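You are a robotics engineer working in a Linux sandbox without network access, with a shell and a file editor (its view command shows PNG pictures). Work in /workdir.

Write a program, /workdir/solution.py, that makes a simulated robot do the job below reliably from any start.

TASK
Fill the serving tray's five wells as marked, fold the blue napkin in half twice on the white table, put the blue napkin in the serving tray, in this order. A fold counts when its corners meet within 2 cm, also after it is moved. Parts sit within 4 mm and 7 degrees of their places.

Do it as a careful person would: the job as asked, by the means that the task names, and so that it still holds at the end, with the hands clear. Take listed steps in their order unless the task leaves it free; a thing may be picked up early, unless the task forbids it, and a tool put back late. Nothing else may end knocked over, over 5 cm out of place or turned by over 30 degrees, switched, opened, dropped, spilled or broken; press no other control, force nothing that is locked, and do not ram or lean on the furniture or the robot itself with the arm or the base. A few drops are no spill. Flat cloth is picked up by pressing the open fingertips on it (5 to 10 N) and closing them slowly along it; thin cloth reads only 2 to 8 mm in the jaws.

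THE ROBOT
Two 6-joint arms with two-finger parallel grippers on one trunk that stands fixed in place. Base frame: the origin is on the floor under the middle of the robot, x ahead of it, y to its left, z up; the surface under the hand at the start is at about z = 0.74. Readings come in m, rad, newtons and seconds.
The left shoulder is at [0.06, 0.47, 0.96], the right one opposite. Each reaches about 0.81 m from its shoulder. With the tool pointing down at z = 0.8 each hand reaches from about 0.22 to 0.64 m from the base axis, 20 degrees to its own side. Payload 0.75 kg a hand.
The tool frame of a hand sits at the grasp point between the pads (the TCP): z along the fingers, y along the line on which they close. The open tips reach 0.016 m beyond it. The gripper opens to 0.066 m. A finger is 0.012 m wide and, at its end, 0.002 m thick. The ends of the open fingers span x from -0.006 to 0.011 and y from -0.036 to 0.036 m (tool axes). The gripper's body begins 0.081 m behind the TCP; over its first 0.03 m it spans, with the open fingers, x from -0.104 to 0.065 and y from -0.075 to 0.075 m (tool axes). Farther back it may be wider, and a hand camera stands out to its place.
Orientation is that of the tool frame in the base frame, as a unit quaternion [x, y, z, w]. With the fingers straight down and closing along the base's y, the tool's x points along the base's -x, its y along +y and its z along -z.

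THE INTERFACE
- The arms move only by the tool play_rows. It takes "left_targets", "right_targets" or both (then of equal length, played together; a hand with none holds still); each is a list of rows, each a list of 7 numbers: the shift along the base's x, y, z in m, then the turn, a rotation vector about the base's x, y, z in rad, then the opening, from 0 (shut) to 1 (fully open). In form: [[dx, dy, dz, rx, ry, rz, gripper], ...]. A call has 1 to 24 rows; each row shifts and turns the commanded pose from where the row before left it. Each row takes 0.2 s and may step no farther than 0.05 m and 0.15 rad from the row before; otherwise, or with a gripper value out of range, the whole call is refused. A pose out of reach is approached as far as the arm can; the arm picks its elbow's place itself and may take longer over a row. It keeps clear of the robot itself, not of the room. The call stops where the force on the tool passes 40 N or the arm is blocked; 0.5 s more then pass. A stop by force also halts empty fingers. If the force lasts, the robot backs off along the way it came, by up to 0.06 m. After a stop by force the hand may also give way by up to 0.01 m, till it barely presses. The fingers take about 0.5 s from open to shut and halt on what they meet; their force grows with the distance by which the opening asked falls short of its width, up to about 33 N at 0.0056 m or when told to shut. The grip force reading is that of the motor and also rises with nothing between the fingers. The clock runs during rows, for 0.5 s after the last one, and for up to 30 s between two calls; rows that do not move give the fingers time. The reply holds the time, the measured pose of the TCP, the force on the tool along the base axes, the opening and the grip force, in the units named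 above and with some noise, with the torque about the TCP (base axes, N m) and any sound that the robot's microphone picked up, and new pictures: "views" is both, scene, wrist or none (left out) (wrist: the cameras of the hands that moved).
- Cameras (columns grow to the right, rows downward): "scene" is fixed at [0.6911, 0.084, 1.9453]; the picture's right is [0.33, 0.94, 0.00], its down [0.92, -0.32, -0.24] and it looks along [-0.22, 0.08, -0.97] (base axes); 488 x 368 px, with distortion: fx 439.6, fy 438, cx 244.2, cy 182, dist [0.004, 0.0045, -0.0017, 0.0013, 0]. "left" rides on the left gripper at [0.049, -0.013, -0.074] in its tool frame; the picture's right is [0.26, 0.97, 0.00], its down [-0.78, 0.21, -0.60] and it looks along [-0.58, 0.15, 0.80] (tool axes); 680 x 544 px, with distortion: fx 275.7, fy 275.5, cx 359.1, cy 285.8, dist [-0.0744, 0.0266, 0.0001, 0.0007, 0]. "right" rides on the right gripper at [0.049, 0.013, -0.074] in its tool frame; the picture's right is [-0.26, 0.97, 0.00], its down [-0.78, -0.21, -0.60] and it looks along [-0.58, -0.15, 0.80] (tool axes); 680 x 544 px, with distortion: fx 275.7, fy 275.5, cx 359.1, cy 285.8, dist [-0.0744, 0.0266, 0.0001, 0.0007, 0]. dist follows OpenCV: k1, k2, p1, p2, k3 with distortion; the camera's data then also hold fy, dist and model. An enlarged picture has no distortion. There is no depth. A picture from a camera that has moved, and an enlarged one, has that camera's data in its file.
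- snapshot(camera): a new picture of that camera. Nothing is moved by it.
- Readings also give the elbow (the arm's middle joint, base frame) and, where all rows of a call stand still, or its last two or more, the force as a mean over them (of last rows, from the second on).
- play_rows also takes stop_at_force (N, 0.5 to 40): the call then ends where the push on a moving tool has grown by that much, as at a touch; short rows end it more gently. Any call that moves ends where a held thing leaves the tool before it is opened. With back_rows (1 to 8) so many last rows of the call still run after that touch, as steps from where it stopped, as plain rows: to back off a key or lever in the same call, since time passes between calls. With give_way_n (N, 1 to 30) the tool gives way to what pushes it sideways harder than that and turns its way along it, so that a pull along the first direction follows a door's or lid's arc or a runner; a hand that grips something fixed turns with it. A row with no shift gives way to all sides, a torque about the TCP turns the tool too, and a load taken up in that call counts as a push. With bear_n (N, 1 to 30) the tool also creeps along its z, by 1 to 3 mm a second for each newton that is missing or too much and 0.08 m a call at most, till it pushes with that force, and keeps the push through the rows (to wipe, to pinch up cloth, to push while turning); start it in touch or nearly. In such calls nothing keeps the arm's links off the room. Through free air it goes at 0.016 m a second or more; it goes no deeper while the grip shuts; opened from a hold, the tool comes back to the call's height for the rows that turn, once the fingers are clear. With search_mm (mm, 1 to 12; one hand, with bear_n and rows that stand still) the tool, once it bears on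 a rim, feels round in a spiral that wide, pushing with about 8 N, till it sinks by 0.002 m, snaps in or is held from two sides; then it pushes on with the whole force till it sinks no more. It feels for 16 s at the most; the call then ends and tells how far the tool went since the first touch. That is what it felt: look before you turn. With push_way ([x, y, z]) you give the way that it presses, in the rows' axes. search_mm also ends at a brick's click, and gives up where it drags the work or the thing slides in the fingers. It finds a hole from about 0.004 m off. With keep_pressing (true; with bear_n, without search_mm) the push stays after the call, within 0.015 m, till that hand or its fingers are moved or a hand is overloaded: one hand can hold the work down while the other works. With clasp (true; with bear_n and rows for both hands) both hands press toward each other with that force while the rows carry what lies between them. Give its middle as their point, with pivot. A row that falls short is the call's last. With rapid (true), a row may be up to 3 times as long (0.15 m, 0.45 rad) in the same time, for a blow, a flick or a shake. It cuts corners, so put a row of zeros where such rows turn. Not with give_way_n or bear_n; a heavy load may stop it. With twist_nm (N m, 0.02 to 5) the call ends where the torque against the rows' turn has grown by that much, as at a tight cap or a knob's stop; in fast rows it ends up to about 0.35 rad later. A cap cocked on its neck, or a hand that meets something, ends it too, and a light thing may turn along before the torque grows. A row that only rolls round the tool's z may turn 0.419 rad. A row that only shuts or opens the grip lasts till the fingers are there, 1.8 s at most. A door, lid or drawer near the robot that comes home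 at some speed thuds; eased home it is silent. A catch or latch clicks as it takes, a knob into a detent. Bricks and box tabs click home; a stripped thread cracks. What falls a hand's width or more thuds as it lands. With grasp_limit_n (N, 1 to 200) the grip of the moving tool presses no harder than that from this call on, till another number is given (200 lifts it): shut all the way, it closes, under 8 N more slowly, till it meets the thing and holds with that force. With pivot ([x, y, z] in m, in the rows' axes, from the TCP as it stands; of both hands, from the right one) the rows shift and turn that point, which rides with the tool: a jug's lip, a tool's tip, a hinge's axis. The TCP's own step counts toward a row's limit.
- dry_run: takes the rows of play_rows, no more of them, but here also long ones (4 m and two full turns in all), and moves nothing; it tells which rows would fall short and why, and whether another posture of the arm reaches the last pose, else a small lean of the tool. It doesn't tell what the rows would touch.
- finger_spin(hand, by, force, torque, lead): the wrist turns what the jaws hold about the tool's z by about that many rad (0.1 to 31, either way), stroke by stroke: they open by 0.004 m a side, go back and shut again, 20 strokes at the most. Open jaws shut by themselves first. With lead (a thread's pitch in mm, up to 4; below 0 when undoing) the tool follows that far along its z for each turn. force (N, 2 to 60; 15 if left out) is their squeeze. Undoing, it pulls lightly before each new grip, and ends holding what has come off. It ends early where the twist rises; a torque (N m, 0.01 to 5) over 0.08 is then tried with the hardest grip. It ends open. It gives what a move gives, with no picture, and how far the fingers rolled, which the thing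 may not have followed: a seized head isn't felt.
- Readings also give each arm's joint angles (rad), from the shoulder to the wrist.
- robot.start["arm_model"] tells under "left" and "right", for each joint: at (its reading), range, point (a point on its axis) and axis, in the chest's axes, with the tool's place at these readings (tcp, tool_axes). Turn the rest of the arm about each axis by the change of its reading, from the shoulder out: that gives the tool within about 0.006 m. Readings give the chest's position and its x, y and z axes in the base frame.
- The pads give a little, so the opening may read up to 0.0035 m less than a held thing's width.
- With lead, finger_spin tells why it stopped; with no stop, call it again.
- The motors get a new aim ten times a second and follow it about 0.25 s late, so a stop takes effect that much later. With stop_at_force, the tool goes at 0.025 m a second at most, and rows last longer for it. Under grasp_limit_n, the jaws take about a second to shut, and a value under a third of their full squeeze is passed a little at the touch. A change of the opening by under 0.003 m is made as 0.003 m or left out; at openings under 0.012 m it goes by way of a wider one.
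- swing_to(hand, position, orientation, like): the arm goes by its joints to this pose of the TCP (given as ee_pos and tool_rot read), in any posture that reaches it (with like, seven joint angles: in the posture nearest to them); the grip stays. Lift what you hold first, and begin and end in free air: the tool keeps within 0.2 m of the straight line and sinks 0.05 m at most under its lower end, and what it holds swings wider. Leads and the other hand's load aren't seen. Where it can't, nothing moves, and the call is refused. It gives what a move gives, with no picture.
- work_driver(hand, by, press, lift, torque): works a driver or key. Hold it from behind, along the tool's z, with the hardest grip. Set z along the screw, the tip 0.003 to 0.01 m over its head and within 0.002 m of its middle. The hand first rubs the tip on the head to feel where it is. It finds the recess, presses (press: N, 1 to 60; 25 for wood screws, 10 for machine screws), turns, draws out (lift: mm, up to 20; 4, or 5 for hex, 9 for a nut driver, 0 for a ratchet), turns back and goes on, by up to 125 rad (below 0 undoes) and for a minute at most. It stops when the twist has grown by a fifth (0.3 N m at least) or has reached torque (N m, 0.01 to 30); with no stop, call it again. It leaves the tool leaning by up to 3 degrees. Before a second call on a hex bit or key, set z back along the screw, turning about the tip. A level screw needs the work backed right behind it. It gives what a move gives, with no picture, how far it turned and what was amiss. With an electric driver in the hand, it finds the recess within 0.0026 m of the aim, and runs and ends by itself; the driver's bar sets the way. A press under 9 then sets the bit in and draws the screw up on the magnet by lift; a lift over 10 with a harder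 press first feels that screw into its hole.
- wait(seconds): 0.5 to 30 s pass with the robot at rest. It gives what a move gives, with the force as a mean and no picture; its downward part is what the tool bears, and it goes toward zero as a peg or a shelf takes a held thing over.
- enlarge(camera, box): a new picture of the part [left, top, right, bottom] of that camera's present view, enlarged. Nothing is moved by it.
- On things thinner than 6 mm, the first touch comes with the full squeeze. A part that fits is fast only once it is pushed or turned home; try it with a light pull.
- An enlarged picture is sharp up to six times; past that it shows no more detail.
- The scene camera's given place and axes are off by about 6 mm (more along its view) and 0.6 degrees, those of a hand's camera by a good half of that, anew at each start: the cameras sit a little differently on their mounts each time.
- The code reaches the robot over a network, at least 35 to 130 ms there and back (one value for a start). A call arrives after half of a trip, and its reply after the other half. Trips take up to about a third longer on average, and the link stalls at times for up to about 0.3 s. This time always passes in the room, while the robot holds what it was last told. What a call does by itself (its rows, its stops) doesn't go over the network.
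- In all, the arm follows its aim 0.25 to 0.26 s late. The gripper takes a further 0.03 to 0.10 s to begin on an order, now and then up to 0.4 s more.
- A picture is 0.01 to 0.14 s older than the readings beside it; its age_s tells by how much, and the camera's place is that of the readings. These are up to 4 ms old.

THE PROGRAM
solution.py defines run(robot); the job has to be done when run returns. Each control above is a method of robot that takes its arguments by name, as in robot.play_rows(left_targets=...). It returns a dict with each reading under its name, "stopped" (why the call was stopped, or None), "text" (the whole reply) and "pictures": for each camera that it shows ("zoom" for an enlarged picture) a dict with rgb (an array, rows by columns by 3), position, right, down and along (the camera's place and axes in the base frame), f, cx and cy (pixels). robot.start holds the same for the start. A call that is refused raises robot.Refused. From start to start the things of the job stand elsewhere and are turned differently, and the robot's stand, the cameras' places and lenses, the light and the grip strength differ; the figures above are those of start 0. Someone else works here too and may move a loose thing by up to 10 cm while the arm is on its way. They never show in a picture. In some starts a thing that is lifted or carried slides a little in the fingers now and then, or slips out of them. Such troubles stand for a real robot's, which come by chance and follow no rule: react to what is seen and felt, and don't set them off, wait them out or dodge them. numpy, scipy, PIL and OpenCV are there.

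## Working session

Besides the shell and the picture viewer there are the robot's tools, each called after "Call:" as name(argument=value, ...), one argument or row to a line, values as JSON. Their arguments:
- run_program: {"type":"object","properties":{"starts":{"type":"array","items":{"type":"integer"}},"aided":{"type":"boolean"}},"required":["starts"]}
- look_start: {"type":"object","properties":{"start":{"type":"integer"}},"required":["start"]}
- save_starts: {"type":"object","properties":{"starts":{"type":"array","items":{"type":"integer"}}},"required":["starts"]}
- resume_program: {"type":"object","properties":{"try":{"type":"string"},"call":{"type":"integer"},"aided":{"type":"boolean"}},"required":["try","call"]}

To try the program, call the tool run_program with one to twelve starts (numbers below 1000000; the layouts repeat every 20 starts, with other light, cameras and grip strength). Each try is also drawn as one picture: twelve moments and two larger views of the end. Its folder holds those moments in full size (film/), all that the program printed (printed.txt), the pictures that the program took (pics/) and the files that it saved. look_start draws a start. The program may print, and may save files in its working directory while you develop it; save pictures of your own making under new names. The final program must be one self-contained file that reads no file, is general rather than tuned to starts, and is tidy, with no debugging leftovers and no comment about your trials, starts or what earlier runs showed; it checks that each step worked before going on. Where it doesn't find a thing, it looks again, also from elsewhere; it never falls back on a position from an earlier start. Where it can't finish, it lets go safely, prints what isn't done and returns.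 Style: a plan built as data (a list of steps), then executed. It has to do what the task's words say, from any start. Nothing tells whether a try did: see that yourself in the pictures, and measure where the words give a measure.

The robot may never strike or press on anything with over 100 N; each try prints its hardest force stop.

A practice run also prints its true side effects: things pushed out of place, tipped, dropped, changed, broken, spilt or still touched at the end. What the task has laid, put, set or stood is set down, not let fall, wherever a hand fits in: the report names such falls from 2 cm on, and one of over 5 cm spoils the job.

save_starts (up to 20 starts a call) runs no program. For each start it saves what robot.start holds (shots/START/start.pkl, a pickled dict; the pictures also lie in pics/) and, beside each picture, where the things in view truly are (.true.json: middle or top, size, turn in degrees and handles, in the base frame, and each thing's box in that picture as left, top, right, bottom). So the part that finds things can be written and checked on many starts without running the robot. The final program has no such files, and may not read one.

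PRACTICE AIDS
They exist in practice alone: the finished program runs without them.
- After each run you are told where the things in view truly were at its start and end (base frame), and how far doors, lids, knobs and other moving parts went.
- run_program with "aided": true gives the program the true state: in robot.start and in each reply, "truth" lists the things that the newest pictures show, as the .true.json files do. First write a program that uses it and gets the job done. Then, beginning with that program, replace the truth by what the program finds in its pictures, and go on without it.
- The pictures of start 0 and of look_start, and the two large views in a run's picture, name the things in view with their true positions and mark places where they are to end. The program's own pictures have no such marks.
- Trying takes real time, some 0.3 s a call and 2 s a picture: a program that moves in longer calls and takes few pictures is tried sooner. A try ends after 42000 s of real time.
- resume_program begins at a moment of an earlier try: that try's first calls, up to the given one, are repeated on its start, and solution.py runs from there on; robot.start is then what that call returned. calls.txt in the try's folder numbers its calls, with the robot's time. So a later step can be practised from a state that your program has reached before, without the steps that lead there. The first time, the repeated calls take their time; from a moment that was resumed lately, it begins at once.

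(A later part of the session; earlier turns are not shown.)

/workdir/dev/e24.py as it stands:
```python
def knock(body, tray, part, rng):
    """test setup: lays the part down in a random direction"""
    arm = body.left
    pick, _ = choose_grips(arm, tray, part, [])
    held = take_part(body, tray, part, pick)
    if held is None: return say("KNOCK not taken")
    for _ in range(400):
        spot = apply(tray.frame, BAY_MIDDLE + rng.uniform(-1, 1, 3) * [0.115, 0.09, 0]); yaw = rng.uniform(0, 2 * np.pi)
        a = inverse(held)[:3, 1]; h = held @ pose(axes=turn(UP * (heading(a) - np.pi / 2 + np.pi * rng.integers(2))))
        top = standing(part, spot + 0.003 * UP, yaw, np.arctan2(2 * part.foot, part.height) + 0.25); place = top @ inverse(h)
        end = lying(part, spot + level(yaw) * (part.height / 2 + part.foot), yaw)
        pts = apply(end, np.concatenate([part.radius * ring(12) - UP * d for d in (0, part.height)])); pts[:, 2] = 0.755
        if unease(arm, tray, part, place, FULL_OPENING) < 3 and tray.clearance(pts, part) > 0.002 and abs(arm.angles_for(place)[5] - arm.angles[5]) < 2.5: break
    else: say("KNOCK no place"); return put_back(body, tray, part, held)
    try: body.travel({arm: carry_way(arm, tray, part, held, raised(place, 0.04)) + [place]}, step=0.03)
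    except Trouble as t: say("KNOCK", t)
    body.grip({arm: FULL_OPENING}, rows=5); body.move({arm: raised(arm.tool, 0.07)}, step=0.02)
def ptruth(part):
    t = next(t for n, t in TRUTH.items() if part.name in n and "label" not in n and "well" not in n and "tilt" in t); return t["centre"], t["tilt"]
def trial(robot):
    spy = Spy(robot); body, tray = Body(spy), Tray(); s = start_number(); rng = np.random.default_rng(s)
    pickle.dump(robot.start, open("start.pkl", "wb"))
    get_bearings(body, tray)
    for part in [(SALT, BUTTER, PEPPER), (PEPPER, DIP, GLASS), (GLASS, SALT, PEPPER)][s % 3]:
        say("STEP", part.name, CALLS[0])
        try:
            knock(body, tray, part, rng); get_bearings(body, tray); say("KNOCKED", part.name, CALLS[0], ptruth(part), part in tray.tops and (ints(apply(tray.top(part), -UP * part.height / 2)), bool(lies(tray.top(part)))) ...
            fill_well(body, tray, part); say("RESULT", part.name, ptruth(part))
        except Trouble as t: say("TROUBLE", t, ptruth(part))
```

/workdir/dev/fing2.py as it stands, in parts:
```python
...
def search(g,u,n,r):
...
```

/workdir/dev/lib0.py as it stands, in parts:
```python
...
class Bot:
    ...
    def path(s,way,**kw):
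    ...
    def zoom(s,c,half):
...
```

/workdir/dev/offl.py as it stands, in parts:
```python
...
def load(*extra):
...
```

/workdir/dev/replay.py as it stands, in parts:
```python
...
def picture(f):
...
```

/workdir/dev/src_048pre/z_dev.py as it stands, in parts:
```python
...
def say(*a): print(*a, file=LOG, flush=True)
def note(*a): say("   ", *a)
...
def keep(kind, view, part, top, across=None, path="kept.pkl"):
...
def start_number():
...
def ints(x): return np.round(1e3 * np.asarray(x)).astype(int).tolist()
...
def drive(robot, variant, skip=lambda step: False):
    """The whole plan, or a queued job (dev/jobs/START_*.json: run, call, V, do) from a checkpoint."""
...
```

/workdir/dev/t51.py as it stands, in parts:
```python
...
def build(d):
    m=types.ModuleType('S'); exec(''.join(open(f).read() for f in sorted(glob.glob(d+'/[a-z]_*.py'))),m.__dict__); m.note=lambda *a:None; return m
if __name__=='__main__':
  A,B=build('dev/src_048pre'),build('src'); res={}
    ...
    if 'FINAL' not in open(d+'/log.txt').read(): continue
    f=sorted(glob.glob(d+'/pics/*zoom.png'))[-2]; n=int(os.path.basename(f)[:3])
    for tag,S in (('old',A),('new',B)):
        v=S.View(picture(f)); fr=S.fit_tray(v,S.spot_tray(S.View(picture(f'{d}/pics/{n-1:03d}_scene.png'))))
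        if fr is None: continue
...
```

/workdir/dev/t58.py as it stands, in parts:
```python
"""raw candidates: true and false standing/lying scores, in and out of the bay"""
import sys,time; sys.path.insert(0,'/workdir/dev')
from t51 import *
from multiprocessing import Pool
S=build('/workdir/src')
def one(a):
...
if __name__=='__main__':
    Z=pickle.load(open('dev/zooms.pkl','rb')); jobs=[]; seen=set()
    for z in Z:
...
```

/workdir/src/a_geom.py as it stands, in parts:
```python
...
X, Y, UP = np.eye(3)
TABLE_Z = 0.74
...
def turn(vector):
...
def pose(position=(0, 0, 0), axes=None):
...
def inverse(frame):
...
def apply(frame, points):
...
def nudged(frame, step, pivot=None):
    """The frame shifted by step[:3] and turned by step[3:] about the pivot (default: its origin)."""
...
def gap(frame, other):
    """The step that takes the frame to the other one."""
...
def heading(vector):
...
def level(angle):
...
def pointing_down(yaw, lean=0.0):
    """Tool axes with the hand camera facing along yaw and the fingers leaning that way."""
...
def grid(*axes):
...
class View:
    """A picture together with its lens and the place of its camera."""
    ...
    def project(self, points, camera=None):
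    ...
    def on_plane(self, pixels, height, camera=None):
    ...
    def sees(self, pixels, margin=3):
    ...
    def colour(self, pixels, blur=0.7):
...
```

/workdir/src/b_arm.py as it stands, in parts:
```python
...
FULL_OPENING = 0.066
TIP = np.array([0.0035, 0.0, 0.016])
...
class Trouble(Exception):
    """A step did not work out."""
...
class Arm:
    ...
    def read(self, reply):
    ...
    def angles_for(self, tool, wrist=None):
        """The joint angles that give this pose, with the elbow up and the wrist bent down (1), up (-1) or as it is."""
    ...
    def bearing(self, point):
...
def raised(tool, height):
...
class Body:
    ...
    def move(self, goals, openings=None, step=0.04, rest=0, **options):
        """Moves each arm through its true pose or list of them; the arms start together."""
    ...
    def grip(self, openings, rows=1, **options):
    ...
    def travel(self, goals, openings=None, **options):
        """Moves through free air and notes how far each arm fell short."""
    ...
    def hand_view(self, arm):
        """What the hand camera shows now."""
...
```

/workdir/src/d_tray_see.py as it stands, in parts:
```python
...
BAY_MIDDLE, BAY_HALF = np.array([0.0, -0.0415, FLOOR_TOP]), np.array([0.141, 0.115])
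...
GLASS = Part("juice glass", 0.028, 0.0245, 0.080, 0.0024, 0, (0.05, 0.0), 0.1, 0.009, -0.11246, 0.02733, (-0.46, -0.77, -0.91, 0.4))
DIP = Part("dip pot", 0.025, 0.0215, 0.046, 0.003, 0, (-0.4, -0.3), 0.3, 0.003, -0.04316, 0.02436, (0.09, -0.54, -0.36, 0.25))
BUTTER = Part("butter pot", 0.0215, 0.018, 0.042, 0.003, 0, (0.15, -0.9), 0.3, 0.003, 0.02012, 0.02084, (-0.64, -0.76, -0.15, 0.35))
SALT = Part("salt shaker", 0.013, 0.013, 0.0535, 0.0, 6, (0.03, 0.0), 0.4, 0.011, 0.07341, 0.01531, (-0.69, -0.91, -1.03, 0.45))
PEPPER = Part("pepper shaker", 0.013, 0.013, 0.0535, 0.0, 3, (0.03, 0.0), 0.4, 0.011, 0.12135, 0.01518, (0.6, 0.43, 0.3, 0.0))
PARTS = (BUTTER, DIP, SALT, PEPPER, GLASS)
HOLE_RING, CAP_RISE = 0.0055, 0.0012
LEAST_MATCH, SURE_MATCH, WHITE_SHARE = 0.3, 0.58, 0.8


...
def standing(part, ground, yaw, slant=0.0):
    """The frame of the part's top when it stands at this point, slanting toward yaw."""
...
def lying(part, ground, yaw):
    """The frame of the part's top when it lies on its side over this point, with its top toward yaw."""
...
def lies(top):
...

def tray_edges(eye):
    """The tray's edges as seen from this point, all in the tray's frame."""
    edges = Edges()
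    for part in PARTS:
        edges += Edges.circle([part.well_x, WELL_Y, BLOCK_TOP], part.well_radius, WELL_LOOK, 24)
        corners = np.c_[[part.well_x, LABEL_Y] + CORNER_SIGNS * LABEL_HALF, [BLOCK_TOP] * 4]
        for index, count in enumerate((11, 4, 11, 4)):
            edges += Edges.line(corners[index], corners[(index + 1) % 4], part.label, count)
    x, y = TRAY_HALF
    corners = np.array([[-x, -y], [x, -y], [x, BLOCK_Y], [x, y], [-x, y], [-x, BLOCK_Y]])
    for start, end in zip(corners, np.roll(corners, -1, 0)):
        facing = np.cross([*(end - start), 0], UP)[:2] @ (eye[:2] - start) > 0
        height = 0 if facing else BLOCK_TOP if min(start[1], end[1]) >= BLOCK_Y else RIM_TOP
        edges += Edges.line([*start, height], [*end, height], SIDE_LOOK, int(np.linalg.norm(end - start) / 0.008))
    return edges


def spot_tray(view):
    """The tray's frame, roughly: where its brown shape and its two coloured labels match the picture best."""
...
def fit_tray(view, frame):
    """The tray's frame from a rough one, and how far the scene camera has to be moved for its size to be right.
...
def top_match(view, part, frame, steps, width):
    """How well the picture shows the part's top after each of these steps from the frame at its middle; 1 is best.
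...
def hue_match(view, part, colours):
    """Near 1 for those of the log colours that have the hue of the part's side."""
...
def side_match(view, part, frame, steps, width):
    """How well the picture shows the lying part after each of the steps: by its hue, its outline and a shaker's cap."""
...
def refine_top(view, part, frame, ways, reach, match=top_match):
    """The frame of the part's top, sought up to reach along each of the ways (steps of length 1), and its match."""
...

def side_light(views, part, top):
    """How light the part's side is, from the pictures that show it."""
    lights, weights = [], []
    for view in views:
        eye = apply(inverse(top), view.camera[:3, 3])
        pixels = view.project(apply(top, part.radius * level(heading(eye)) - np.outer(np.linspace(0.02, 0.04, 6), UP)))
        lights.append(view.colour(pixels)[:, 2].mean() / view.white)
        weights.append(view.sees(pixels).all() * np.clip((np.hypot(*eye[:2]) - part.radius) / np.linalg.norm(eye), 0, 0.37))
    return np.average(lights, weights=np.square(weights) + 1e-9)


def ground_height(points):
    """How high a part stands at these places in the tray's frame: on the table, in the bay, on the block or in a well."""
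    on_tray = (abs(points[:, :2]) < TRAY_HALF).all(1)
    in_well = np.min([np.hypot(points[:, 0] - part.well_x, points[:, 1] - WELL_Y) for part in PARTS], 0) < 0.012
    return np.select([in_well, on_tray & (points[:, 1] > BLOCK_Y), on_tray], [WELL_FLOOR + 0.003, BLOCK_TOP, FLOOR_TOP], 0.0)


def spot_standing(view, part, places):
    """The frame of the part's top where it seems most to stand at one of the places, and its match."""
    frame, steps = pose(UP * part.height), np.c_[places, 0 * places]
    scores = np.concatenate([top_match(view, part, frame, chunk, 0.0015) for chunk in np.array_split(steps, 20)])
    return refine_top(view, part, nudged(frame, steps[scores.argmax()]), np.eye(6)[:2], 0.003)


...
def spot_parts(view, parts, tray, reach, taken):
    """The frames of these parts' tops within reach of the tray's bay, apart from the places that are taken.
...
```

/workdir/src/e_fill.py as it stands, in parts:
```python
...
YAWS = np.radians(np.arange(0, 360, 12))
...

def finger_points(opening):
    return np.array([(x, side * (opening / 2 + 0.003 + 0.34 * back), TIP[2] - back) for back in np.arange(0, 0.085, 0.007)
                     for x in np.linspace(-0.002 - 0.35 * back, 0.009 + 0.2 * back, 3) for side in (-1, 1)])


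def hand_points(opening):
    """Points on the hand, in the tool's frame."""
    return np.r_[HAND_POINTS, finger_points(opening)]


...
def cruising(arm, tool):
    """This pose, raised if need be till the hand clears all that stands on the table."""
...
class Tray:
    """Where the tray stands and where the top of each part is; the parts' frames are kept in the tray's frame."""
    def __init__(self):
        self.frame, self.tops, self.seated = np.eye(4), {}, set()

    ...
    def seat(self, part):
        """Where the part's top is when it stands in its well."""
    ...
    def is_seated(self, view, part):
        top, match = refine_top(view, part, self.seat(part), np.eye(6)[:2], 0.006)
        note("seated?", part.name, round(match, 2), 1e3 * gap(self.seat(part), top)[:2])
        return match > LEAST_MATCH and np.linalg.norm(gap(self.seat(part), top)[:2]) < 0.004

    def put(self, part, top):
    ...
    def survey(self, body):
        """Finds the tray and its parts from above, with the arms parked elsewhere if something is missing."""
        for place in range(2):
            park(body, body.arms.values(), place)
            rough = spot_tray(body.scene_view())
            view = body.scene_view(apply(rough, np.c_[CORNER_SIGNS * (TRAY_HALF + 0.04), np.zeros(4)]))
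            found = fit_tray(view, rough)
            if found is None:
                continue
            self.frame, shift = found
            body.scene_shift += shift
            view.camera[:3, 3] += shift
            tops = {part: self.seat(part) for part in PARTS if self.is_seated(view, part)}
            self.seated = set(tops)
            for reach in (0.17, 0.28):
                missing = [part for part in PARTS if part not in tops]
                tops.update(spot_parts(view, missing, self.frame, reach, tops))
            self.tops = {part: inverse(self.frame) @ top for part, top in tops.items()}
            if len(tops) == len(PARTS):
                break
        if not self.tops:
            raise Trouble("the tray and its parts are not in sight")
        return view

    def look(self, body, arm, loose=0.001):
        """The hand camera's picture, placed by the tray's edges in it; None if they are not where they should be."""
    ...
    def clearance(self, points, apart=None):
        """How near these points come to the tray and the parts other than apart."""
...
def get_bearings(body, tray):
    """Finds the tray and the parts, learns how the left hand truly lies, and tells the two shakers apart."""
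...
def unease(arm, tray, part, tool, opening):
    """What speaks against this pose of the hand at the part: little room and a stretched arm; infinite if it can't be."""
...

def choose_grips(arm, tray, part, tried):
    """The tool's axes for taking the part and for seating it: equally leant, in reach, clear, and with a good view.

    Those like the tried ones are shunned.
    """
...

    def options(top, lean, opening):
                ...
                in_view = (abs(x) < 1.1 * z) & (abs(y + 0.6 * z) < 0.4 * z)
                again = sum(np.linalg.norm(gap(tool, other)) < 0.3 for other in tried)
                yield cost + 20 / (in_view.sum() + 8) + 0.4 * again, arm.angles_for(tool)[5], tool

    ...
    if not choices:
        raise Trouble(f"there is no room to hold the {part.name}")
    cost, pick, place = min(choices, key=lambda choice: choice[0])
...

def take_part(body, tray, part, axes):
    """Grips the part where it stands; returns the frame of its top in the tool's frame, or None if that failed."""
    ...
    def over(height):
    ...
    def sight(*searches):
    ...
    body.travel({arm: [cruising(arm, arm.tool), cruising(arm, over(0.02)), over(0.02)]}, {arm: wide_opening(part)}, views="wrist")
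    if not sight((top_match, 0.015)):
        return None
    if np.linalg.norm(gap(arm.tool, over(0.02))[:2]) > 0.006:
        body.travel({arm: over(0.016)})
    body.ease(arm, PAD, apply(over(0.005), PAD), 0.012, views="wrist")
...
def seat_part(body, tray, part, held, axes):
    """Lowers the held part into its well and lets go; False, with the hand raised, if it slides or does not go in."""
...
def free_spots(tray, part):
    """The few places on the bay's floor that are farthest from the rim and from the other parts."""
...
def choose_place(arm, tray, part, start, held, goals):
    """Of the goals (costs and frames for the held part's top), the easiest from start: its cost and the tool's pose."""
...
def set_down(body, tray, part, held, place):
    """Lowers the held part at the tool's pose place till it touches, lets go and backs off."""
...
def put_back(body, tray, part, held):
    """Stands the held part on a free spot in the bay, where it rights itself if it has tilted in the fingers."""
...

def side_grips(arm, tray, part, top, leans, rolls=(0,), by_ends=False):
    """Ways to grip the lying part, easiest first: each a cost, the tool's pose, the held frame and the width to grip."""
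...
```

```bash
cd /workdir && cat > dev/t58c.py <<'E'
import pickle,numpy as np,itertools
R=pickle.load(open('dev/t58.pkl','rb')); G={}
for x in R: G.setdefault(x[:2],[]).append(x)
def margins(mix,delta,pen,names):
    out=[]
    for k,g in G.items():
        if k[1] not in names: continue
        sc=lambda x:(x[6]*(1-mix)+x[7]*mix)-delta*(x[3]=='lying')-pen*(x[4]=='out')
        true=lambda x:x[5]<(0.016 if x[3]=='standing' else 0.03) and (x[2]>40)==(x[3]=='lying')
        t=[sc(x) for x in g if true(x)]; f=[(sc(x),x[3],x[4],round(1e3*x[5])) for x in g if not true(x)]
        if t: out.append((round(float(max(t)-max(f)[0]),2),k[0],g[0][2],round(float(max(t)),2),max(f)[1:]))
    return sorted(out)
for names in (('juice glass',),('dip pot','butter pot'),('salt shaker','pepper shaker')):
    res=[(sum(min(m[0],0.12) for m in margins(a,d,p,names)[:8]),a,d,p) for a,d,p in itertools.product((0,0.5,1),(-0.05,0,0.05,0.1,0.15,0.2,0.25),(0.05,0.1,0.15,0.2))]
    print(names,sorted(res)[::-1][:3]); print(margins(*max(res)[1:],names)[:7])
E
python3 dev/t58c.py
```

```text
('juice glass',) [(0.87, 0, 0.2, 0.2), (0.87, 0, 0.2, 0.15), (0.87, 0, 0.2, 0.1)]
[(0.06, '049_4/179', 0, 0.41, ('lying', 'bay', 25)), (0.09, '049_5/019', 72, 0.34, ('standing', 'bay', 10)), (0.12, '049_11/127', 88, 0.4, ('standing', 'bay', 270)), (0.16, '049_17/019', 41, 0.43, ('standing', 'bay', 136)), (0.16, '049_4/003', 0, 0.46, ('lying', 'bay', 117)), (0.17, '049_3/003', 0, 0.49, ('lying', 'bay', 117)), (0.19, '039_41/003', 0, 0.48, ('lying', 'bay', 117))]
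('dip pot', 'butter pot') [(0.86, 1, 0.05, 0.2), (0.86, 1, 0.05, 0.15), (0.86, 1, 0.05, 0.1)]
[(0.04, '049_7/022', 87, 0.16, ('standing', 'bay', 46)), (0.1, '043_60/003', 0, 0.67, ('lying', 'bay', 2)), (0.15, '049_0/003', 0, 0.73, ('lying', 'bay', 4)), (0.17, '043_74/003', 0, 0.73, ('lying', 'bay', 4)), (0.19, '049_11/003', 0, 0.75, ('lying', 'bay', 3)), (0.19, '049_17/038', 0, 0.74, ('lying', 'bay', 5)), (0.2, '049_17/003', 0, 0.73, ('lying', 'bay', 5))]
('salt shaker', 'pepper shaker') [(0.82, 1, -0.05, 0.2), (0.82, 1, -0.05, 0.15), (0.82, 1, -0.05, 0.1)]
[(0.06, '049_5/035', 90, 0.7, ('standing', 'bay', 11)), (0.07, '049_11/143', 0, 0.64, ('lying', 'bay', 24)), (0.1, '049_18/019', 63, 0.75, ('standing', 'bay', 16)), (0.11, '049_11/143', 0, 0.68, ('lying', 'bay', 29)), (0.12, '049_11/003', 0, 0.6, ('lying', 'bay', 22)), (0.16, '049_18/037', 90, 0.77, ('standing', 'bay', 27)), (0.22, '049_0/019', 54, 0.72, ('standing', 'bay', 2))]
```

```bash
cd /workdir && cat > dev/t59.py <<'E'
import sys,time; sys.path.insert(0,'/workdir/dev')
from t51 import *
from multiprocessing import Pool
S=build('/workdir/src')
def one(a):
    z,name=a; p=next(p for p in S.PARTS if p.name==name)
    v=S.View(picture(z['f'])); v.camera[:3,3]+=z['shift']; tray=z['frame']; out=[]
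    c,tilt=z['truth'][name]; c=np.array(c)-[*z['off'],0]
    o=np.arange(-0.17,0.17,0.002); loc=S.grid(o,o,[0])+S.BAY_MIDDLE*[1,1,0]; pl=S.apply(tray,loc+np.outer(S.ground_height(loc),S.UP))
    near=np.linalg.norm(pl[:,:2]-c[:2],axis=1)<0.035; lab=abs(loc[:,1]-S.LABEL_Y)<0.02
    for q in S.PARTS:
        if q!=p: far=np.linalg.norm(pl[:,:2]-np.array(z['truth'][q.name][0])[:2]+z['off'],axis=1)>0.9*(p.radius+q.radius); near&=far; lab&=far
    for tag,m in (('near',near),('label',lab&~near)):
        top,s=S.spot_standing(v,p,pl[m]); h=S.refine_top(v,S.PEPPER,top,np.eye(6)[:2],0.002,S.close_match)[1]
        out.append((z['f'].split('runs/')[1].replace('start','').replace('pics/','')[:-9],name[:4],tilt,tag,round(float(s),2),round(float(h),2)))
    return out
if __name__=='__main__':
    Z=pickle.load(open('dev/zooms.pkl','rb')); jobs=[]; seen=set()
    for z in Z:
        if not (('049' in z['f']) or z['call']==3): continue
        for p in (S.SALT,S.PEPPER):
            c,tilt=z['truth'][p.name]; key=(z['f'].split('/pics')[0],p.name,tuple(np.round(np.array(c)*50)),tilt>40)
            if key in seen or S.apply(S.inverse(z['frame']),c)[1]>0.1 and tilt<10: continue
            seen.add(key); jobs.append((z,p.name))
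    with Pool(2) as p: R=sum(p.map(one,jobs,4),[])
    t=sorted([x for x in R if x[3]=='near' and x[2]<10],key=lambda x:x[5]); print('true',len(t),t[:10],t[len(t)//2])
    t=sorted([x for x in R if x[3]=='near' and x[2]>10],key=lambda x:-x[5]); print('lying',len(t),t[:10])
    t=sorted([x for x in R if x[3]=='label'],key=lambda x:-x[5]); print('label',len(t),t[:4])
E
export OMP_NUM_THREADS=1 OPENBLAS_NUM_THREADS=1; time python3 dev/t59.py
```

```text
true 97 [('049_7/040', 'pepp', 0, 'near', 0.1, 0.02), ('049_7/168', 'pepp', 0, 'near', 0.05, 0.03), ('043_61/003', 'salt', 0, 'near', 0.75, 0.09), ('043_61/003', 'pepp', 0, 'near', 0.73, 0.1), ('039_47/003', 'salt', 0, 'near', 0.72, 0.1), ('039_47/003', 'pepp', 0, 'near', 0.74, 0.1), ('043_74/003', 'salt', 0, 'near', 0.74, 0.11), ('049_17/003', 'pepp', 0, 'near', 0.76, 0.12), ('049_17/038', 'pepp', 0, 'near', 0.78, 0.12), ('049_17/111', 'salt', 0, 'near', 0.77, 0.12)] ('039_54/003', 'salt', 0, 'near', 0.8, 0.19)
lying 31 [('049_1/021', 'pepp', 90, 'near', 0.26, 0.17), ('049_4/021', 'pepp', 90, 'near', 0.23, 0.17), ('049_5/053', 'salt', 90, 'near', 0.44, 0.16), ('049_5/089', 'pepp', 90, 'near', 0.34, 0.15), ('049_10/037', 'pepp', 90, 'near', 0.33, 0.14), ('049_17/094', 'salt', 90, 'near', 0.41, 0.13), ('049_18/143', 'pepp', 90, 'near', 0.3, 0.13), ('049_3/019', 'salt', 90, 'near', 0.51, 0.12), ('049_0/019', 'salt', 54, 'near', 0.35, 0.11), ('049_11/127', 'pepp', 90, 'near', 0.25, 0.11)]
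label 128 [('049_1/057', 'salt', 0, 'label', 0.41, 0.44), ('049_1/207', 'pepp', 0, 'label', 0.39, 0.4), ('049_1/021', 'pepp', 90, 'label', 0.4, 0.39), ('049_1/003', 'salt', 0, 'label', 0.4, 0.38)]
real	0m5.234s
user	0m9.623s
sys	0m0.257s
```

```bash
cd /workdir && cat > dev/t60.py <<'E'
import sys,time; sys.path.insert(0,'/workdir/dev')
from t51 import *
S=build('/workdir/src'); Z=pickle.load(open('dev/zooms.pkl','rb')); R=[]; p=S.GLASS; seen=set()
for d in sorted(glob.glob('runs/048_start*')):
    f=sorted(glob.glob(d+'/pics/*zoom.png'))[-2]; n=int(os.path.basename(f)[:3])
    if not os.path.exists(f'{d}/pics/{n-1:03d}_scene.png') or d[-3:] in('106','110','111'): continue
    v=S.View(picture(f)); fr=S.fit_tray(v,S.spot_tray(S.View(picture(f'{d}/pics/{n-1:03d}_scene.png'))))
    if fr: Z.append(dict(f='/'+f,frame=fr[0],shift=fr[1],off=np.zeros(2),truth={p.name:(S.apply(fr[0],[p.well_x,S.WELL_Y,0]),0)}))
for z in Z:
    c,tilt=z['truth'][p.name]; inw=bool(np.linalg.norm(S.apply(S.inverse(z['frame']),np.array(c)-[*z['off'],0])[:2]-[p.well_x,S.WELL_Y])<0.008 and tilt<7)
    key=(z['f'].split('/pics')[0],inw)
    if key in seen and not inw: continue
    seen.add(key)
    v=S.View(picture(z['f'])); v.camera[:3,3]+=z['shift']; t=S.Tray(); t.frame=z['frame']
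    if not v.sees(v.project(t.seat(p)[:3,3]),30): continue
    r=[S.refine_top(v,p,t.seat(p),np.eye(6)[:2],0.005,m) for m in (S.top_match,S.close_match)]
    R.append((inw,z['f'].split('runs/')[1].replace('start','').replace('pics/','')[:-9],*[round(float(m),2) for _,m in r],*[round(1e3*np.linalg.norm(S.gap(t.seat(p),top)[:2]),1) for top,_ in r]))
for k in (2,3):
    print('in',[x[1:] for x in sorted([x for x in R if x[0]],key=lambda x:x[k])[:6]]); print('not',[x[1:] for x in sorted([x for x in R if not x[0]],key=lambda x:-x[k])[:5]])
E
export OMP_NUM_THREADS=1 OPENBLAS_NUM_THREADS=1; time python3 dev/t60.py | sed 's/np.float64//g'
```

```text
Traceback (most recent call last):
  File "/workdir/dev/t60.py", line 14, in <module>
    v=S.View(picture(z['f'])); v.camera[:3,3]+=z['shift']; t=S.Tray(); t.frame=z['frame']
             ~~~~~~~^^^^^^^^
  File "/workdir/dev/replay.py", line 6, in picture
    j=json.load(open(f[:-4]+'.json')); j={k:np.array(v) if isinstance(v,list) else v for k,v in j.items()}; j['rgb']=cv2.imread(f)[...,::-1].copy(); return j
                ~~~~^^^^^^^^^^^^^^^^
FileNotFoundError: [Errno 2] No such file or directory: '/runs/048_start100/pics/250_zoom.json'

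real	0m9.069s
user	0m8.901s
sys	0m0.125s
```

```bash
cd /workdir && sed -i "s#f='/'+f#f='/workdir/'+f#" dev/t60.py; export OMP_NUM_THREADS=1 OPENBLAS_NUM_THREADS=1; time python3 dev/t60.py | sed 's/np.float64//g'
```

```text
in [('048_107/167', 0.42, 0.39, (3.5), (1.0)), ('043_60/238', 0.47, 0.39, (1.8), (1.0)), ('043_60/241', 0.47, 0.4, (1.7), (0.8)), ('043_60/222', 0.48, 0.39, (1.8), (1.0)), ('043_68/194', 0.48, 0.44, (0.8), (1.0)), ('043_68/197', 0.48, 0.45, (0.8), (1.1))]
not [('049_10/003', 0.3, 0.29, (6.3), (4.2)), ('039_41/003', 0.29, 0.53, (5.0), (4.6)), ('039_54/003', 0.29, 0.35, (3.2), (4.3)), ('049_11/003', 0.24, 0.27, (3.9), (4.0)), ('049_7/003', 0.24, 0.3, (4.1), (5.1))]
in [('043_67/153', 0.52, 0.36, (2.7), (2.6)), ('043_67/169', 0.53, 0.37, (2.9), (2.9)), ('043_67/172', 0.55, 0.37, (2.6), (2.7)), ('043_74/217', 0.53, 0.38, (0.4), (3.8)), ('043_74/233', 0.52, 0.38, (0.4), (3.7)), ('043_74/236', 0.52, 0.38, (0.5), (4.2))]
not [('039_41/003', 0.29, 0.53, (5.0), (4.6)), ('049_3/003', 0.12, 0.41, (5.7), (5.8)), ('043_60/003', 0.14, 0.41, (3.2), (6.3)), ('039_54/003', 0.29, 0.35, (3.2), (4.3)), ('049_4/003', 0.19, 0.33, (6.3), (3.5))]
real	0m9.028s
user	0m8.926s
sys	0m0.084s
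```

```bash
cd /workdir && python3 - <<'E'
import glob,re,collections,numpy as np
D=collections.defaultdict(list)
for f in glob.glob('runs/04[39]_start*/log.txt')+glob.glob('runs/039_start*/log.txt'):
    L=open(f).read().split('\n')
    for i,l in enumerate(L):
        m=re.match(r'\s+seated\? (\w+ \w+) ([\d.-]+) \[(.*)\]',l)
        if m and 'bearings' in L[i-1] and 'seated?' not in L[i+1]: D[m[1]].append((float(m[2]),round(float(np.linalg.norm([float(x) for x in m[3].split()])),1),f[5:-8]))
for k,v in D.items(): print(k,len(v),sorted(v)[:4],'offs',sorted(x[1] for x in v)[-4:])
E
ls runs/048_start105/pics/*zoom.png | tail -4; python3 - <<'E'
import sys; sys.path.insert(0,'/workdir/dev')
from t51 import *
S=build('/workdir/src'); d='/workdir/runs/048_start105'
for f in sorted(glob.glob(d+'/pics/*zoom.png'))[-5:]:
    n=int(os.path.basename(f)[:3])
    if not os.path.exists(f'{d}/pics/{n-1:03d}_scene.png'): continue
    v=S.View(picture(f)); fr=S.fit_tray(v,S.spot_tray(S.View(picture(f'{d}/pics/{n-1:03d}_scene.png'))))
    if fr is None: continue
    v.camera[:3,3]+=fr[1]; t=S.Tray(); t.frame=fr[0]; S.note=print; [t.is_seated(v,p) for p in S.PARTS]; S.note=lambda *a:0
E
```

```text
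butter pot 26 [(0.46, 7.3, '039_start58'), (0.52, 1.2, '039_start47'), (0.56, 0.8, '043_start67'), (0.59, 5.9, '039_start57')] offs [1.3, 1.3, 5.9, 7.3]
dip pot 27 [(0.42, 6.4, '039_start46'), (0.53, 0.8, '043_start67'), (0.54, 7.5, '039_start46'), (0.56, 7.2, '039_start40')] offs [1.3, 6.4, 7.2, 7.5]
salt shaker 26 [(0.2, 3.0, '039_start43'), (0.27, 2.6, '043_start62'), (0.4, 2.0, '043_start63'), (0.6, 2.2, '039_start50')] offs [2.2, 2.4, 2.6, 3.0]
pepper shaker 26 [(0.09, 8.4, '043_start70'), (0.13, 1.5, '039_start50'), (0.18, 5.9, '043_start62'), (0.37, 8.5, '039_start46')] offs [3.1, 5.9, 8.4, 8.5]
juice glass 28 [(0.17, 5.7, '039_start43'), (0.26, 3.3, '039_start54'), (0.26, 7.1, '039_start43'), (0.27, 5.7, '039_start41')] offs [4.1, 5.7, 5.7, 7.1]
runs/048_start105/pics/170_zoom.png
runs/048_start105/pics/173_zoom.png
runs/048_start105/pics/186_zoom.png
runs/048_start105/pics/189_zoom.png
seated? butter pot 0.0 [-8.1 -8.1]
seated? dip pot 0.0 [-8.1 -8.1]
seated? salt shaker 0.0 [-8.1 -8.1]
seated? pepper shaker 0.0 [-8.1 -8.1]
seated? juice glass 0.1 [ 6.8 -2. ]
seated? butter pot 0.71 [-0.4  0. ]
seated? dip pot 0.53 [-1.1  0.3]
seated? salt shaker 0.64 [1.2 0.5]
seated? pepper shaker 0.69 [ 0.  -2.2]
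seated? juice glass 0.55 [0.4 0.5]
seated? butter pot 0.0 [-8.1 -8.1]
seated? dip pot 0.0 [-8.1 -8.1]
seated? salt shaker 0.0 [-8.1 -8.1]
seated? pepper shaker 0.0 [-8.1 -8.1]
seated? juice glass 0.08 [ 5.  -2.6]
seated? butter pot 0.71 [-0.4  0.3]
seated? dip pot 0.53 [-1.   0.3]
seated? salt shaker 0.65 [1.2 0.8]
seated? pepper shaker 0.68 [ 0.  -1.9]
seated? juice glass 0.54 [-0.4  0.9]
seated? butter pot 0.74 [-0.5  0.4]
seated? dip pot 0.56 [-1.1  0.4]
seated? salt shaker 0.66 [1.1 0.7]
seated? pepper shaker 0.72 [-0.1 -1.9]
seated? juice glass 0.37 [ 0.4 -0.1]
```

```bash
cd /workdir && python3 - <<'E'
p='src/d_tray_see.py'; s=open(p).read()
s=s.replace("LEAST_MATCH, SURE_MATCH, WHITE_SHARE = 0.3, 0.58, 0.8","FAINT_MATCH, LEAST_MATCH, FAIR_MATCH, SURE_MATCH, WHITE_SHARE = 0.22, 0.3, 0.38, 0.62, 0.8")
old=s[s.index("def spot_standing"):]
new='''def beyond_bay(points):
    """How far these points of the tray's frame lie outside its bay."""
    return (abs(points - BAY_MIDDLE)[..., :2] - BAY_HALF).max(-1)


def spot_standing(view, part, places):
    """The frame of the part's top where it seems most to stand at one of the places, and its match."""
    frame, steps = pose(UP * part.height), np.c_[places, 0 * places]
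    scores = np.concatenate([top_match(view, part, frame, chunk, 0.0015) for chunk in np.array_split(steps, 20)])
    top, match = refine_top(view, part, nudged(frame, steps[scores.argmax()]), np.eye(6)[:2], 0.003)
    return top, (match + scores.max()) / 2


def spot_lying(view, part, places):
    """The same for a part that lies on its side; its match is lowered to compare with that of a standing one."""
    colours = np.log(view.colour(view.project(places + UP * part.radius), 3) + 8)
    places = places[np.argsort(-hue_match(view, part, colours))[:max(1, (hue_match(view, part, colours) > 0.4).sum())]]
    guesses, middle = [], view.on_plane(view.size / 2, TABLE_Z)[0]
    for yaw in np.radians(np.arange(0, 360, 15)):
        chunks = np.array_split(np.c_[places - middle, 0 * places], len(places) // 500 + 1)
        scores = np.concatenate([side_match(view, part, lying(part, middle, yaw), chunk, 0.002) for chunk in chunks])
        guesses.append((scores.max(), places[scores.argmax()], yaw))
    options = [refine_top(view, part, lying(part, place, yaw + end), ROLLING_WAYS, 0.005, side_match)
               for _, place, yaw in sorted(guesses, key=lambda guess: -guess[0])[:2] for end in (0, np.pi)]
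    top, match = max(options, key=lambda option: option[1])
    return top, match - (0.18 if part.wall else 0.08)


def spot_part(view, part, tray, others, mistakes):
    """The frame of the part's top on or near the tray, clear of the tops of the others; None if it is not seen.

    A find outside the bay counts for less, and so does one that is like an earlier mistake.
    """
    best = (LEAST_MATCH, None)
    for in_bay in (True, False):
        for spot, spacing in ((spot_standing, 0.002), (spot_lying, 0.004)):
            offsets = np.arange(-0.24, 0.24, spacing)
            places = grid(offsets, offsets, [0])
            places = places[(beyond_bay(places) < -0.5 * part.foot) == in_bay]
            places = apply(tray, places + np.outer(ground_height(places), UP))
            for other, top in others.items():
                for point in axis_points(other, top)[:, :2]:
                    places = places[np.linalg.norm(places[:, :2] - point, axis=1) > 0.9 * (part.radius + other.radius)]
            top, match = spot(view, part, places)
            local = inverse(tray) @ top
            match -= 0.1 * (beyond_bay(axis_points(part, local)).max() > -0.5 * part.foot)
            match -= 0.15 * sum(lies(each) == lies(top) and np.linalg.norm(gap(each, local)[:2]) < 0.01 for each in mistakes)
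            note("spotted", part.name, spot.__name__, in_bay, round(match, 2), 1e3 * top[:3, 3])
            best = max(best, (match, top), key=lambda option: option[0])
            if best[0] > SURE_MATCH:
                return best[1]
    return best[1]
'''
s=s.replace(old,new)
s=s.replace('''def tray_edges(eye):''','''def axis_points(part, top):
    """The top, middle and foot of the part."""
    return apply(top, np.outer([0, -0.5, -1], UP * part.height))


def tray_edges(eye):''')
s=s.replace("HOLE_RING, CAP_RISE = 0.0055, 0.0012\n","HOLE_RING, CAP_RISE = 0.0055, 0.0012\nROLLING_WAYS = np.eye(6)[[0, 1, 5]] * [1, 1, 1, 30, 30, 30]\n")
open(p,'w').write(s)

p='src/e_fill.py'; s=open(p).read()
old=s[s.index("def finger_points"):s.index("def hand_points")]
new='''def finger_points(opening):
    """Points on the fingers and in the space that they close on, in the tool's frame."""
    return np.array([(x, share * (opening / 2 + 0.003 + 0.34 * back), TIP[2] - back) for back in np.arange(0, 0.085, 0.007)
                     for x in np.linspace(-0.002 - 0.35 * back, 0.009 + 0.2 * back, 3) for share in np.linspace(-1, 1, 5)])


'''
s=s.replace(old,new)
s=s.replace("self.frame, self.tops, self.seated = np.eye(4), {}, set()","self.frame, self.tops, self.seated, self.mistakes = np.eye(4), {}, set(), []")
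s=s.replace("""        return match > LEAST_MATCH and np.linalg.norm(gap(self.seat(part), top)[:2]) < 0.004
""","""        least = FAINT_MATCH if part in self.seated else FAIR_MATCH
        return match > least and np.linalg.norm(gap(self.seat(part), top)[:2]) < 0.004
""")
s=s.replace("""            for reach in (0.17, 0.28):
                missing = [part for part in PARTS if part not in tops]
                tops.update(spot_parts(view, missing, self.frame, reach, tops))
""","""            for part in PARTS:
                top = None if part in tops else spot_part(view, part, self.frame, tops, self.mistakes)
                if top is not None:
                    tops[part] = top
""")
s=s.replace("""    if not sight((top_match, 0.015)):
        return None
""","""    if not sight((top_match, 0.015)):
        tray.mistakes.append(tray.tops[part])
        return None
""")
old=s[s.index("def side_grips"):]
new='''def side_grips(arm, tray, part, top, leans, rolls=(0,), by_ends=False, tried=()):
    """Ways to grip the lying part, easiest first: each a cost, the tool's pose, the held frame and the width to grip."""
    yaw, grips = heading(top[:3, 2]), []
    width, depth = (part.height, part.height / 2) if by_ends else (2 * part.radius, 0.3 * part.height)
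    opening, ground = min(FULL_OPENING, width + 0.018), top[2, 3] - part.radius
    for lean, roll, side in grid(np.radians(leans), np.radians(rolls), [-1, 1]):
        axes = pointing_down(yaw + (side + 1 + by_ends) * np.pi / 2, side * lean)
        rolled = top @ pose(axes=turn(UP * roll))
        tool = rolled @ inverse(top) @ pose(apply(top, -depth * UP) - axes @ (TIP - 0.01 * UP), axes)
        tool = raised(tool, max(0.0, ground + 0.001 - apply(tool, finger_points(opening))[:, 2].min()))
        cost = unease(arm, tray, part, tool, opening) + 2 * abs(roll) + 0.5 * by_ends + 1.5 * repeats(tool, tried)
        grips += [(cost, tool, inverse(tool) @ rolled, width)] * bool(cost < np.inf)
    return sorted(grips, key=lambda grip: grip[0])


def choose_righting(arm, tray, part, tried):
    """A grip on the lying part and the tool's pose that stands it up, or else lays it where there is room for that."""
    top, spots, slant = tray.top(part), free_spots(tray, part), 0.35 * np.arctan2(2 * part.foot, part.height)

    def ranked(grips, goals):
        options = [(choose_place(arm, tray, part, pick, held, goals), cost, pick, held, width) for cost, pick, held, width in grips]
        return [(cost + more, pick, held, width, place) for (more, place), cost, pick, held, width in options if more < np.inf]

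    options = ranked(side_grips(arm, tray, part, top, (26, 32, 38), (0, -12, 12), tried=tried)[:6],
                     [(0.0, standing(part, spot, yaw, slant)) for spot in spots for yaw in YAWS])
    if not any(option[0] < 3.5 for option in options):
        leans = (0, -15, 15, -30, 30)
        grips = side_grips(arm, tray, part, top, leans, (0, -12, 12, -20, 20), tried=tried)[:2]
        grips += side_grips(arm, tray, part, top, leans, by_ends=True, tried=tried)[:2 * (part.height < 0.056)]
        frames = [lying(part, spot, arm.bearing(spot) + np.pi + turned) for spot in spots for turned in (0, -0.7, 0.7, -1.3, 1.3)]
        options += ranked(grips, [(1.5 + grip[0], frame) for frame in frames for grip in side_grips(arm, tray, part, frame, (32,))[:1]])
    if not options:
        raise Cramped(f"the {part.name} has fallen over where the hand cannot take it")
    note("righting", [round(each[0], 2) for each in options])
    return min(options, key=lambda option: option[0])[1:]


def stand_up(body, tray, part, tried):
    """Takes the part that has fallen over and stands it in the bay, if need be by way of a better place to lie."""
    arm = body.left
    pick, held, width, place = choose_righting(arm, tray, part, tried)
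    tried.append(pick)
    note("pick lean", np.degrees(np.arccos(-pick[2, 2])).round(), ints(pick[:3, 3]), np.degrees(arm.angles_for(pick)[3:]).round(), "place lean", np.degrees(np.arccos(-place[2, 2])).round(), ints(place[:3, 3]), np.degrees(arm.angles_for(place)[3:]).round(), "width", width, "RELAY" * int(lies(place @ held)))
    opening, in_part, in_tray = min(FULL_OPENING, width + 0.018), inverse(tray.top(part)) @ pick, inverse(tray.frame) @ place
    body.travel({arm: [cruising(arm, arm.tool), cruising(arm, pick), raised(pick, 0.025 + 2 * part.radius)]}, {arm: opening}, views="wrist")
    view = tray.look(body, arm) or body.hand_view(arm)
    top, match = refine_top(view, part, tray.top(part), ROLLING_WAYS, 0.008, side_match)
    note("lying sighted", round(match, 2), 1e3 * gap(tray.top(part), top), view.whites); keep("lying", view, part, tray.top(part))
    if match < LEAST_MATCH:
        tray.mistakes.append(tray.tops[part])
        return
    pick, place = top @ in_part, tray.frame @ in_tray
    body.travel({arm: raised(pick, 2 * part.radius)})
    if not body.move({arm: pick}, step=0.01, rest=1) and arm.tool[2, 3] < pick[2, 3] + 0.005:
        note("at pick", ints(gap(pick, arm.tool)[:3]))
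        body.grip({arm: 0.0}, rows=3, views="wrist")
        if abs(arm.width - width + 0.001) < 0.006:
            return set_down(body, tray, part, held, place)
        body.grip({arm: opening})
    body.move({arm: raised(arm.tool, 0.06)}, step=0.02)


def move_to_well(body, tray, part, tried):
    """One go at taking the standing part to its well; if it does not go in, it is stood in the bay again."""
    arm = body.left
    pick, place = choose_grips(arm, tray, part, tried)
    tried += [pick, place]
    held = take_part(body, tray, part, pick)
    if held is None:
        return
    if seat_part(body, tray, part, held, place):
        tray.seated.add(part)
        if not tray.is_seated(tray.look(body, arm) or body.hand_view(arm), part):
            tray.seated.remove(part)
    elif arm.width > part.radius:
        put_back(body, tray, part, held)


def fill_well(body, tray, part, waiting=()):
    """Brings the part into its well; if it is not where it was seen, slides or is lost, it is sought and taken again.

    Where there is no room for the hand, the nearest of the other parts that is not waiting for this one goes first.
    """
    tried = []
    for attempt in range(9):
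        if attempt:
            get_bearings(body, tray)
        try:
            if part in tray.tops and lies(tray.top(part)):
                print(f"The {part.name} has fallen over.")
                stand_up(body, tray, part, tried)
            elif part in tray.tops and part not in tray.seated:
                move_to_well(body, tray, part, tried)
        except Cramped:
            others = set(tray.tops) - tray.seated - {part, *waiting}
            if not others:
                raise
            nearest = min(others, key=lambda other: np.linalg.norm(gap(tray.top(part), tray.top(other))[:2]))
            with suppress(Cramped):
                fill_well(body, tray, nearest, (part, *waiting))
        if part in tray.seated:
            return
    raise Trouble(f"the {part.name} is not in its well")
'''
s=s.replace(old,new)
s=s.replace('''def choose_grips(arm''','''def repeats(tool, tried):
    """How many of the tried poses are like this one."""
    return sum(np.linalg.norm(gap(tool, other)) < 0.3 for other in tried)


def choose_grips(arm''')
s=s.replace("""                again = sum(np.linalg.norm(gap(tool, other)) < 0.3 for other in tried)
                yield cost + 20 / (in_view.sum() + 8) + 0.4 * again,""","""                yield cost + 20 / (in_view.sum() + 8) + 0.4 * repeats(tool, tried),""")
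s=s.replace('raise Trouble(f"there is no room to hold','raise Cramped(f"there is no room to hold')
s=s.replace('''def finger_points(opening):''','''class Cramped(Trouble):
    """There is no room for the hand at a part."""


def finger_points(opening):''')
open(p,'w').write(s)
E
cat > dev/t56.py <<'E'
"""detection on the labelled zooms (unique scenes)"""
import sys,time,re; sys.path.insert(0,'/workdir/dev')
from t51 import *
from multiprocessing import Pool
S=build('/workdir/src')
def one(z):
    v=S.View(picture(z['f'])); v.camera[:3,3]+=z['shift']; t=S.Tray(); t.frame=z['frame']; L=[]
    S.note=lambda *a:L.append(a); t0=time.time()
    tops={p:t.seat(p) for p in S.PARTS if t.is_seated(v,p)}; seated=set(tops)
    for p in S.PARTS:
        top=None if p in tops else S.spot_part(v,p,t.frame,tops,[])
        if top is not None: tops[p]=top
    out={}
    for p in S.PARTS:
        c,tilt=z['truth'][p.name]; c=np.array(c)
        es=[(np.linalg.norm(S.apply(tops[q],-S.UP*q.height/2)[:2]+z['off']-c[:2]),q) for q in ((S.SALT,S.PEPPER) if p.holes else (p,)) if q in tops]
        e,q=min(es,key=lambda x:x[0],default=(9,p))
        out[p.name]=dict(e=e,lies=q in tops and bool(S.lies(tops[q])),seated=q in seated,log=[round(float(a[4]),2) for a in L if a[1]==q.name and a[0]=='spotted'],light=q in tops and S.side_light([v],q,tops[q]))
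    return dict(z=z,out=out,t=time.time()-t0)
if __name__=='__main__':
    Z=[]; seen=set()
    for z in pickle.load(open('dev/zooms.pkl','rb')):
        key=(z['f'].split('/pics')[0],*[(tuple(np.round(np.array(c)*40)),t>40) for c,t in z['truth'].values()])
        if re.search(sys.argv[1],z['f']) and key not in seen and not re.search(r'049_start7/pics/(?!003)',z['f']): Z.append(z); seen.add(key)
    with Pool(2) as p: R=p.map(one,Z,2)
    pickle.dump(R,open('dev/t56.pkl','wb'))
    print(len(R),'time',np.percentile([r['t'] for r in R],[50,90,100]).round(1))
    for r in R:
        for p in S.PARTS:
            o=r['out'][p.name]; c,tilt=r['z']['truth'][p.name]
            inwell=np.linalg.norm(S.apply(S.inverse(r['z']['frame']),np.array(c)-[*r['z']['off'],0])[:2]-[p.well_x,S.WELL_Y])<0.008 and tilt<7
            if o['e']>0.008 or o['lies']!=(tilt>40) or o['seated']!=inwell:
                print(r['z']['f'].split('runs/')[1][:-9],p.name,c[2],tilt,'inwell'*int(inwell),round(1e3*o['e']),'lies'*o['lies'],'seated'*o['seated'],o['log'])
    for n in ('salt shaker','pepper shaker'): print(n,'lying lights',sorted(round(float(r['out'][n]['light']),2) for r in R if r['out'][n]['lies'] and r['out'][n]['e']<0.01))
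E
export OMP_NUM_THREADS=1 OPENBLAS_NUM_THREADS=1; time python3 dev/t56.py '049|/003_' | cut -c1-200
```

```text
107 time [ 1.9 12.4 20.2]
049_start0/pics/019 salt shaker 0.772 54  27   [0.51, 0.49, 0.37, 0.49]
049_start0/pics/019 juice glass 0.786 0  9000   [0.29, 0.14, 0.27, 0.23]
049_start0/pics/035 salt shaker 0.772 54  27   [0.51, 0.49, 0.36, 0.49]
049_start0/pics/035 juice glass 0.786 0  209   [0.31, 0.14, 0.26, 0.23]
049_start0/pics/053 salt shaker 0.772 54  27   [0.52, 0.49, 0.37, 0.49]
049_start0/pics/053 juice glass 0.786 0  9000   [0.28, 0.17, 0.23, 0.23]
049_start0/pics/071 salt shaker 0.772 54  26   [0.51, 0.49, 0.37, 0.49]
049_start0/pics/071 juice glass 0.786 0  209   [0.33, 0.14, 0.27, 0.23]
049_start0/pics/087 pepper shaker 0.76 90  113   [0.52, 0.49, 0.38, 0.49]
049_start0/pics/087 juice glass 0.786 0  210   [0.32, 0.15, 0.27, 0.23]
049_start11/pics/020 juice glass 0.779 76  211   [0.32, 0.24, 0.23, 0.28]
049_start14/pics/035 salt shaker 0.771 59  15 lies  [0.33, 0.48, 0.39, 0.51]
049_start17/pics/019 juice glass 0.792 41  9 lies  [0.29, 0.45, 0.2, 0.19]
049_start18/pics/019 salt shaker 0.77 63  16   [0.57, 0.52, 0.37, 0.35]
049_start4/pics/152 juice glass 0.786 62  302   [0.36, 0.23, 0.22, 0.22]
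049_start4/pics/167 juice glass 0.786 0  283   [0.35, 0.27, 0.25, 0.3]
049_start4/pics/179 juice glass 0.786 0  283   [0.34, 0.27, 0.22, 0.24]
049_start4/pics/199 juice glass 0.786 0  284   [0.34, 0.28, 0.22, 0.2]
049_start5/pics/019 juice glass 0.781 72  9000   [0.28, 0.25, 0.2, 0.23]
049_start5/pics/035 juice glass 0.781 72  9000   [0.25, 0.25, 0.23, 0.23]
049_start5/pics/053 juice glass 0.781 72  9000   [0.29, 0.25, 0.22, 0.23]
049_start5/pics/074 juice glass 0.781 72  9000   [0.3, 0.25, 0.21, 0.23]
049_start5/pics/089 juice glass 0.781 72  9000   [0.27, 0.25, 0.2, 0.23]
049_start5/pics/105 juice glass 0.781 72  9000   [0.29, 0.25, 0.2, 0.23]
049_start5/pics/122 juice glass 0.781 72  9000   [0.28, 0.25, 0.22, 0.23]
salt shaker lying lights [0.98, 1.02, 1.04, 1.05, 1.08, 1.13, 1.13, 1.14, 1.19, 1.25, 1.26, 1.28, 1.28, 1.28, 1.28]
pepper shaker lying lights [0.21, 0.28, 0.28, 0.28, 0.28, 0.29, 0.29, 0.29, 0.29, 0.29, 0.3, 0.3, 0.35, 0.39, 0.46, 0.47, 0.51, 0.68, 0.82, 0.83, 0.83]
real	4m15.472s
user	8m9.451s
sys	0m8.201s
```

```bash
cd /workdir && python3 - <<'E'
p='src/d_tray_see.py'; s=open(p).read()
s=s.replace("match -= 0.1 * (beyond_bay(axis_points(part, local)).max() > -0.5 * part.foot)","match -= 0.1 * (not in_bay or beyond_bay(axis_points(part, local)).max() > 0.004)")
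old=s[s.index("def side_light"):s.index("def ground_height")]
new='''def side_light(views, part, top):
    """How light the part's side is, from the pictures that show it; a lying part gleams along its middle."""
    lights, weights = [], []
    for view in views:
        eye = apply(inverse(top), view.camera[:3, 3])
        lines = [part.radius * level(heading(eye) + turned) - np.outer(np.linspace(0.02, 0.04, 6), UP)
                 for turned in ((-0.7, 0.7) if lies(top) else (0.0,))]
        pixels = view.project(apply(top, lines))
        lights.append(view.colour(pixels)[..., 2].mean(1).min() / view.white)
        weights.append(view.sees(pixels).all() * np.clip((np.hypot(*eye[:2]) - part.radius) / np.linalg.norm(eye), 0, 0.37))
    return np.average(lights, weights=np.square(weights) + 1e-9)


'''
s=s.replace(old,new); open(p,'w').write(s)
E
export OMP_NUM_THREADS=1 OPENBLAS_NUM_THREADS=1; time python3 dev/t56.py '049_start(0|1|3|4|18|14|10)/' | cut -c1-200
```

```text
51 time [ 6.3 12.1 17.6]
049_start0/pics/019 salt shaker 0.772 54  27   [0.51, 0.49, 0.37, 0.49]
049_start0/pics/019 juice glass 0.786 0  9000   [0.29, 0.24, 0.27, 0.23]
049_start0/pics/035 salt shaker 0.772 54  27   [0.51, 0.49, 0.36, 0.49]
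049_start0/pics/035 juice glass 0.786 0  209   [0.31, 0.24, 0.26, 0.23]
049_start0/pics/053 salt shaker 0.772 54  27   [0.52, 0.49, 0.37, 0.49]
049_start0/pics/053 juice glass 0.786 0  9000   [0.28, 0.27, 0.23, 0.23]
049_start0/pics/071 salt shaker 0.772 54  26   [0.51, 0.49, 0.37, 0.49]
049_start0/pics/071 juice glass 0.786 0  209   [0.33, 0.24, 0.27, 0.23]
049_start0/pics/087 pepper shaker 0.76 90  113   [0.52, 0.49, 0.38, 0.49]
049_start0/pics/087 juice glass 0.786 0  210   [0.32, 0.25, 0.27, 0.23]
049_start14/pics/035 salt shaker 0.771 59  15 lies  [0.33, 0.48, 0.39, 0.51]
049_start18/pics/019 salt shaker 0.77 63  16   [0.57, 0.52, 0.37, 0.35]
049_start4/pics/152 juice glass 0.786 62  302   [0.36, 0.23, 0.22, 0.22]
049_start4/pics/167 juice glass 0.786 0  283   [0.35, 0.27, 0.25, 0.3]
049_start4/pics/179 juice glass 0.786 0  283   [0.34, 0.27, 0.22, 0.24]
049_start4/pics/199 juice glass 0.786 0  284   [0.34, 0.28, 0.22, 0.2]
salt shaker lying lights [0.67, 0.8, 0.81, 0.81, 0.87, 0.93, 0.97]
pepper shaker lying lights [0.2, 0.2, 0.2, 0.21, 0.21, 0.21, 0.21, 0.22, 0.22, 0.23]
real	2m19.333s
user	4m23.949s
sys	0m5.755s
```

```bash
cd /workdir && python3 - <<'E'
p='src/d_tray_see.py'; s=open(p).read()
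s=s.replace("a lying part gleams along its middle.","lying, it is better lit and gleams along its middle.")
s=s.replace(".mean(1).min() / view.white)",".mean(1).min() / view.white / len(lines))")
open(p,'w').write(s)
p='dev/e24.py'; s=open(p).read()
s=s.replace("""def trial(robot):
""","""def trial(robot):
    if start_number() >= 60:
        drive(robot, lambda s: {}, lambda step: step.action not in (get_bearings, fill_well))
        return [say("RESULT", part.name, ptruth(part)) for part in PARTS]
""")
s=s.replace("[(SALT, BUTTER, PEPPER), (PEPPER, DIP, GLASS), (GLASS, SALT, PEPPER)][s % 3]","[(SALT, PEPPER, BUTTER), (PEPPER, SALT, GLASS), (PEPPER, DIP, SALT)][s % 3]")
s=s.replace("rng = np.random.default_rng(s)","rng = np.random.default_rng(s + 1000)").replace("[0.115, 0.09, 0]","[0.12, 0.095, 0]").replace("tray.clearance(pts, part) > 0.002","tray.clearance(pts, part) > 0.005")
s=s.replace("""        try:
            knock(body""","""        if part in tray.seated: continue
        try:
            knock(body""")
open(p,'w').write(s)
E
dev/build.sh dev/e24.py
```

```text
built
```

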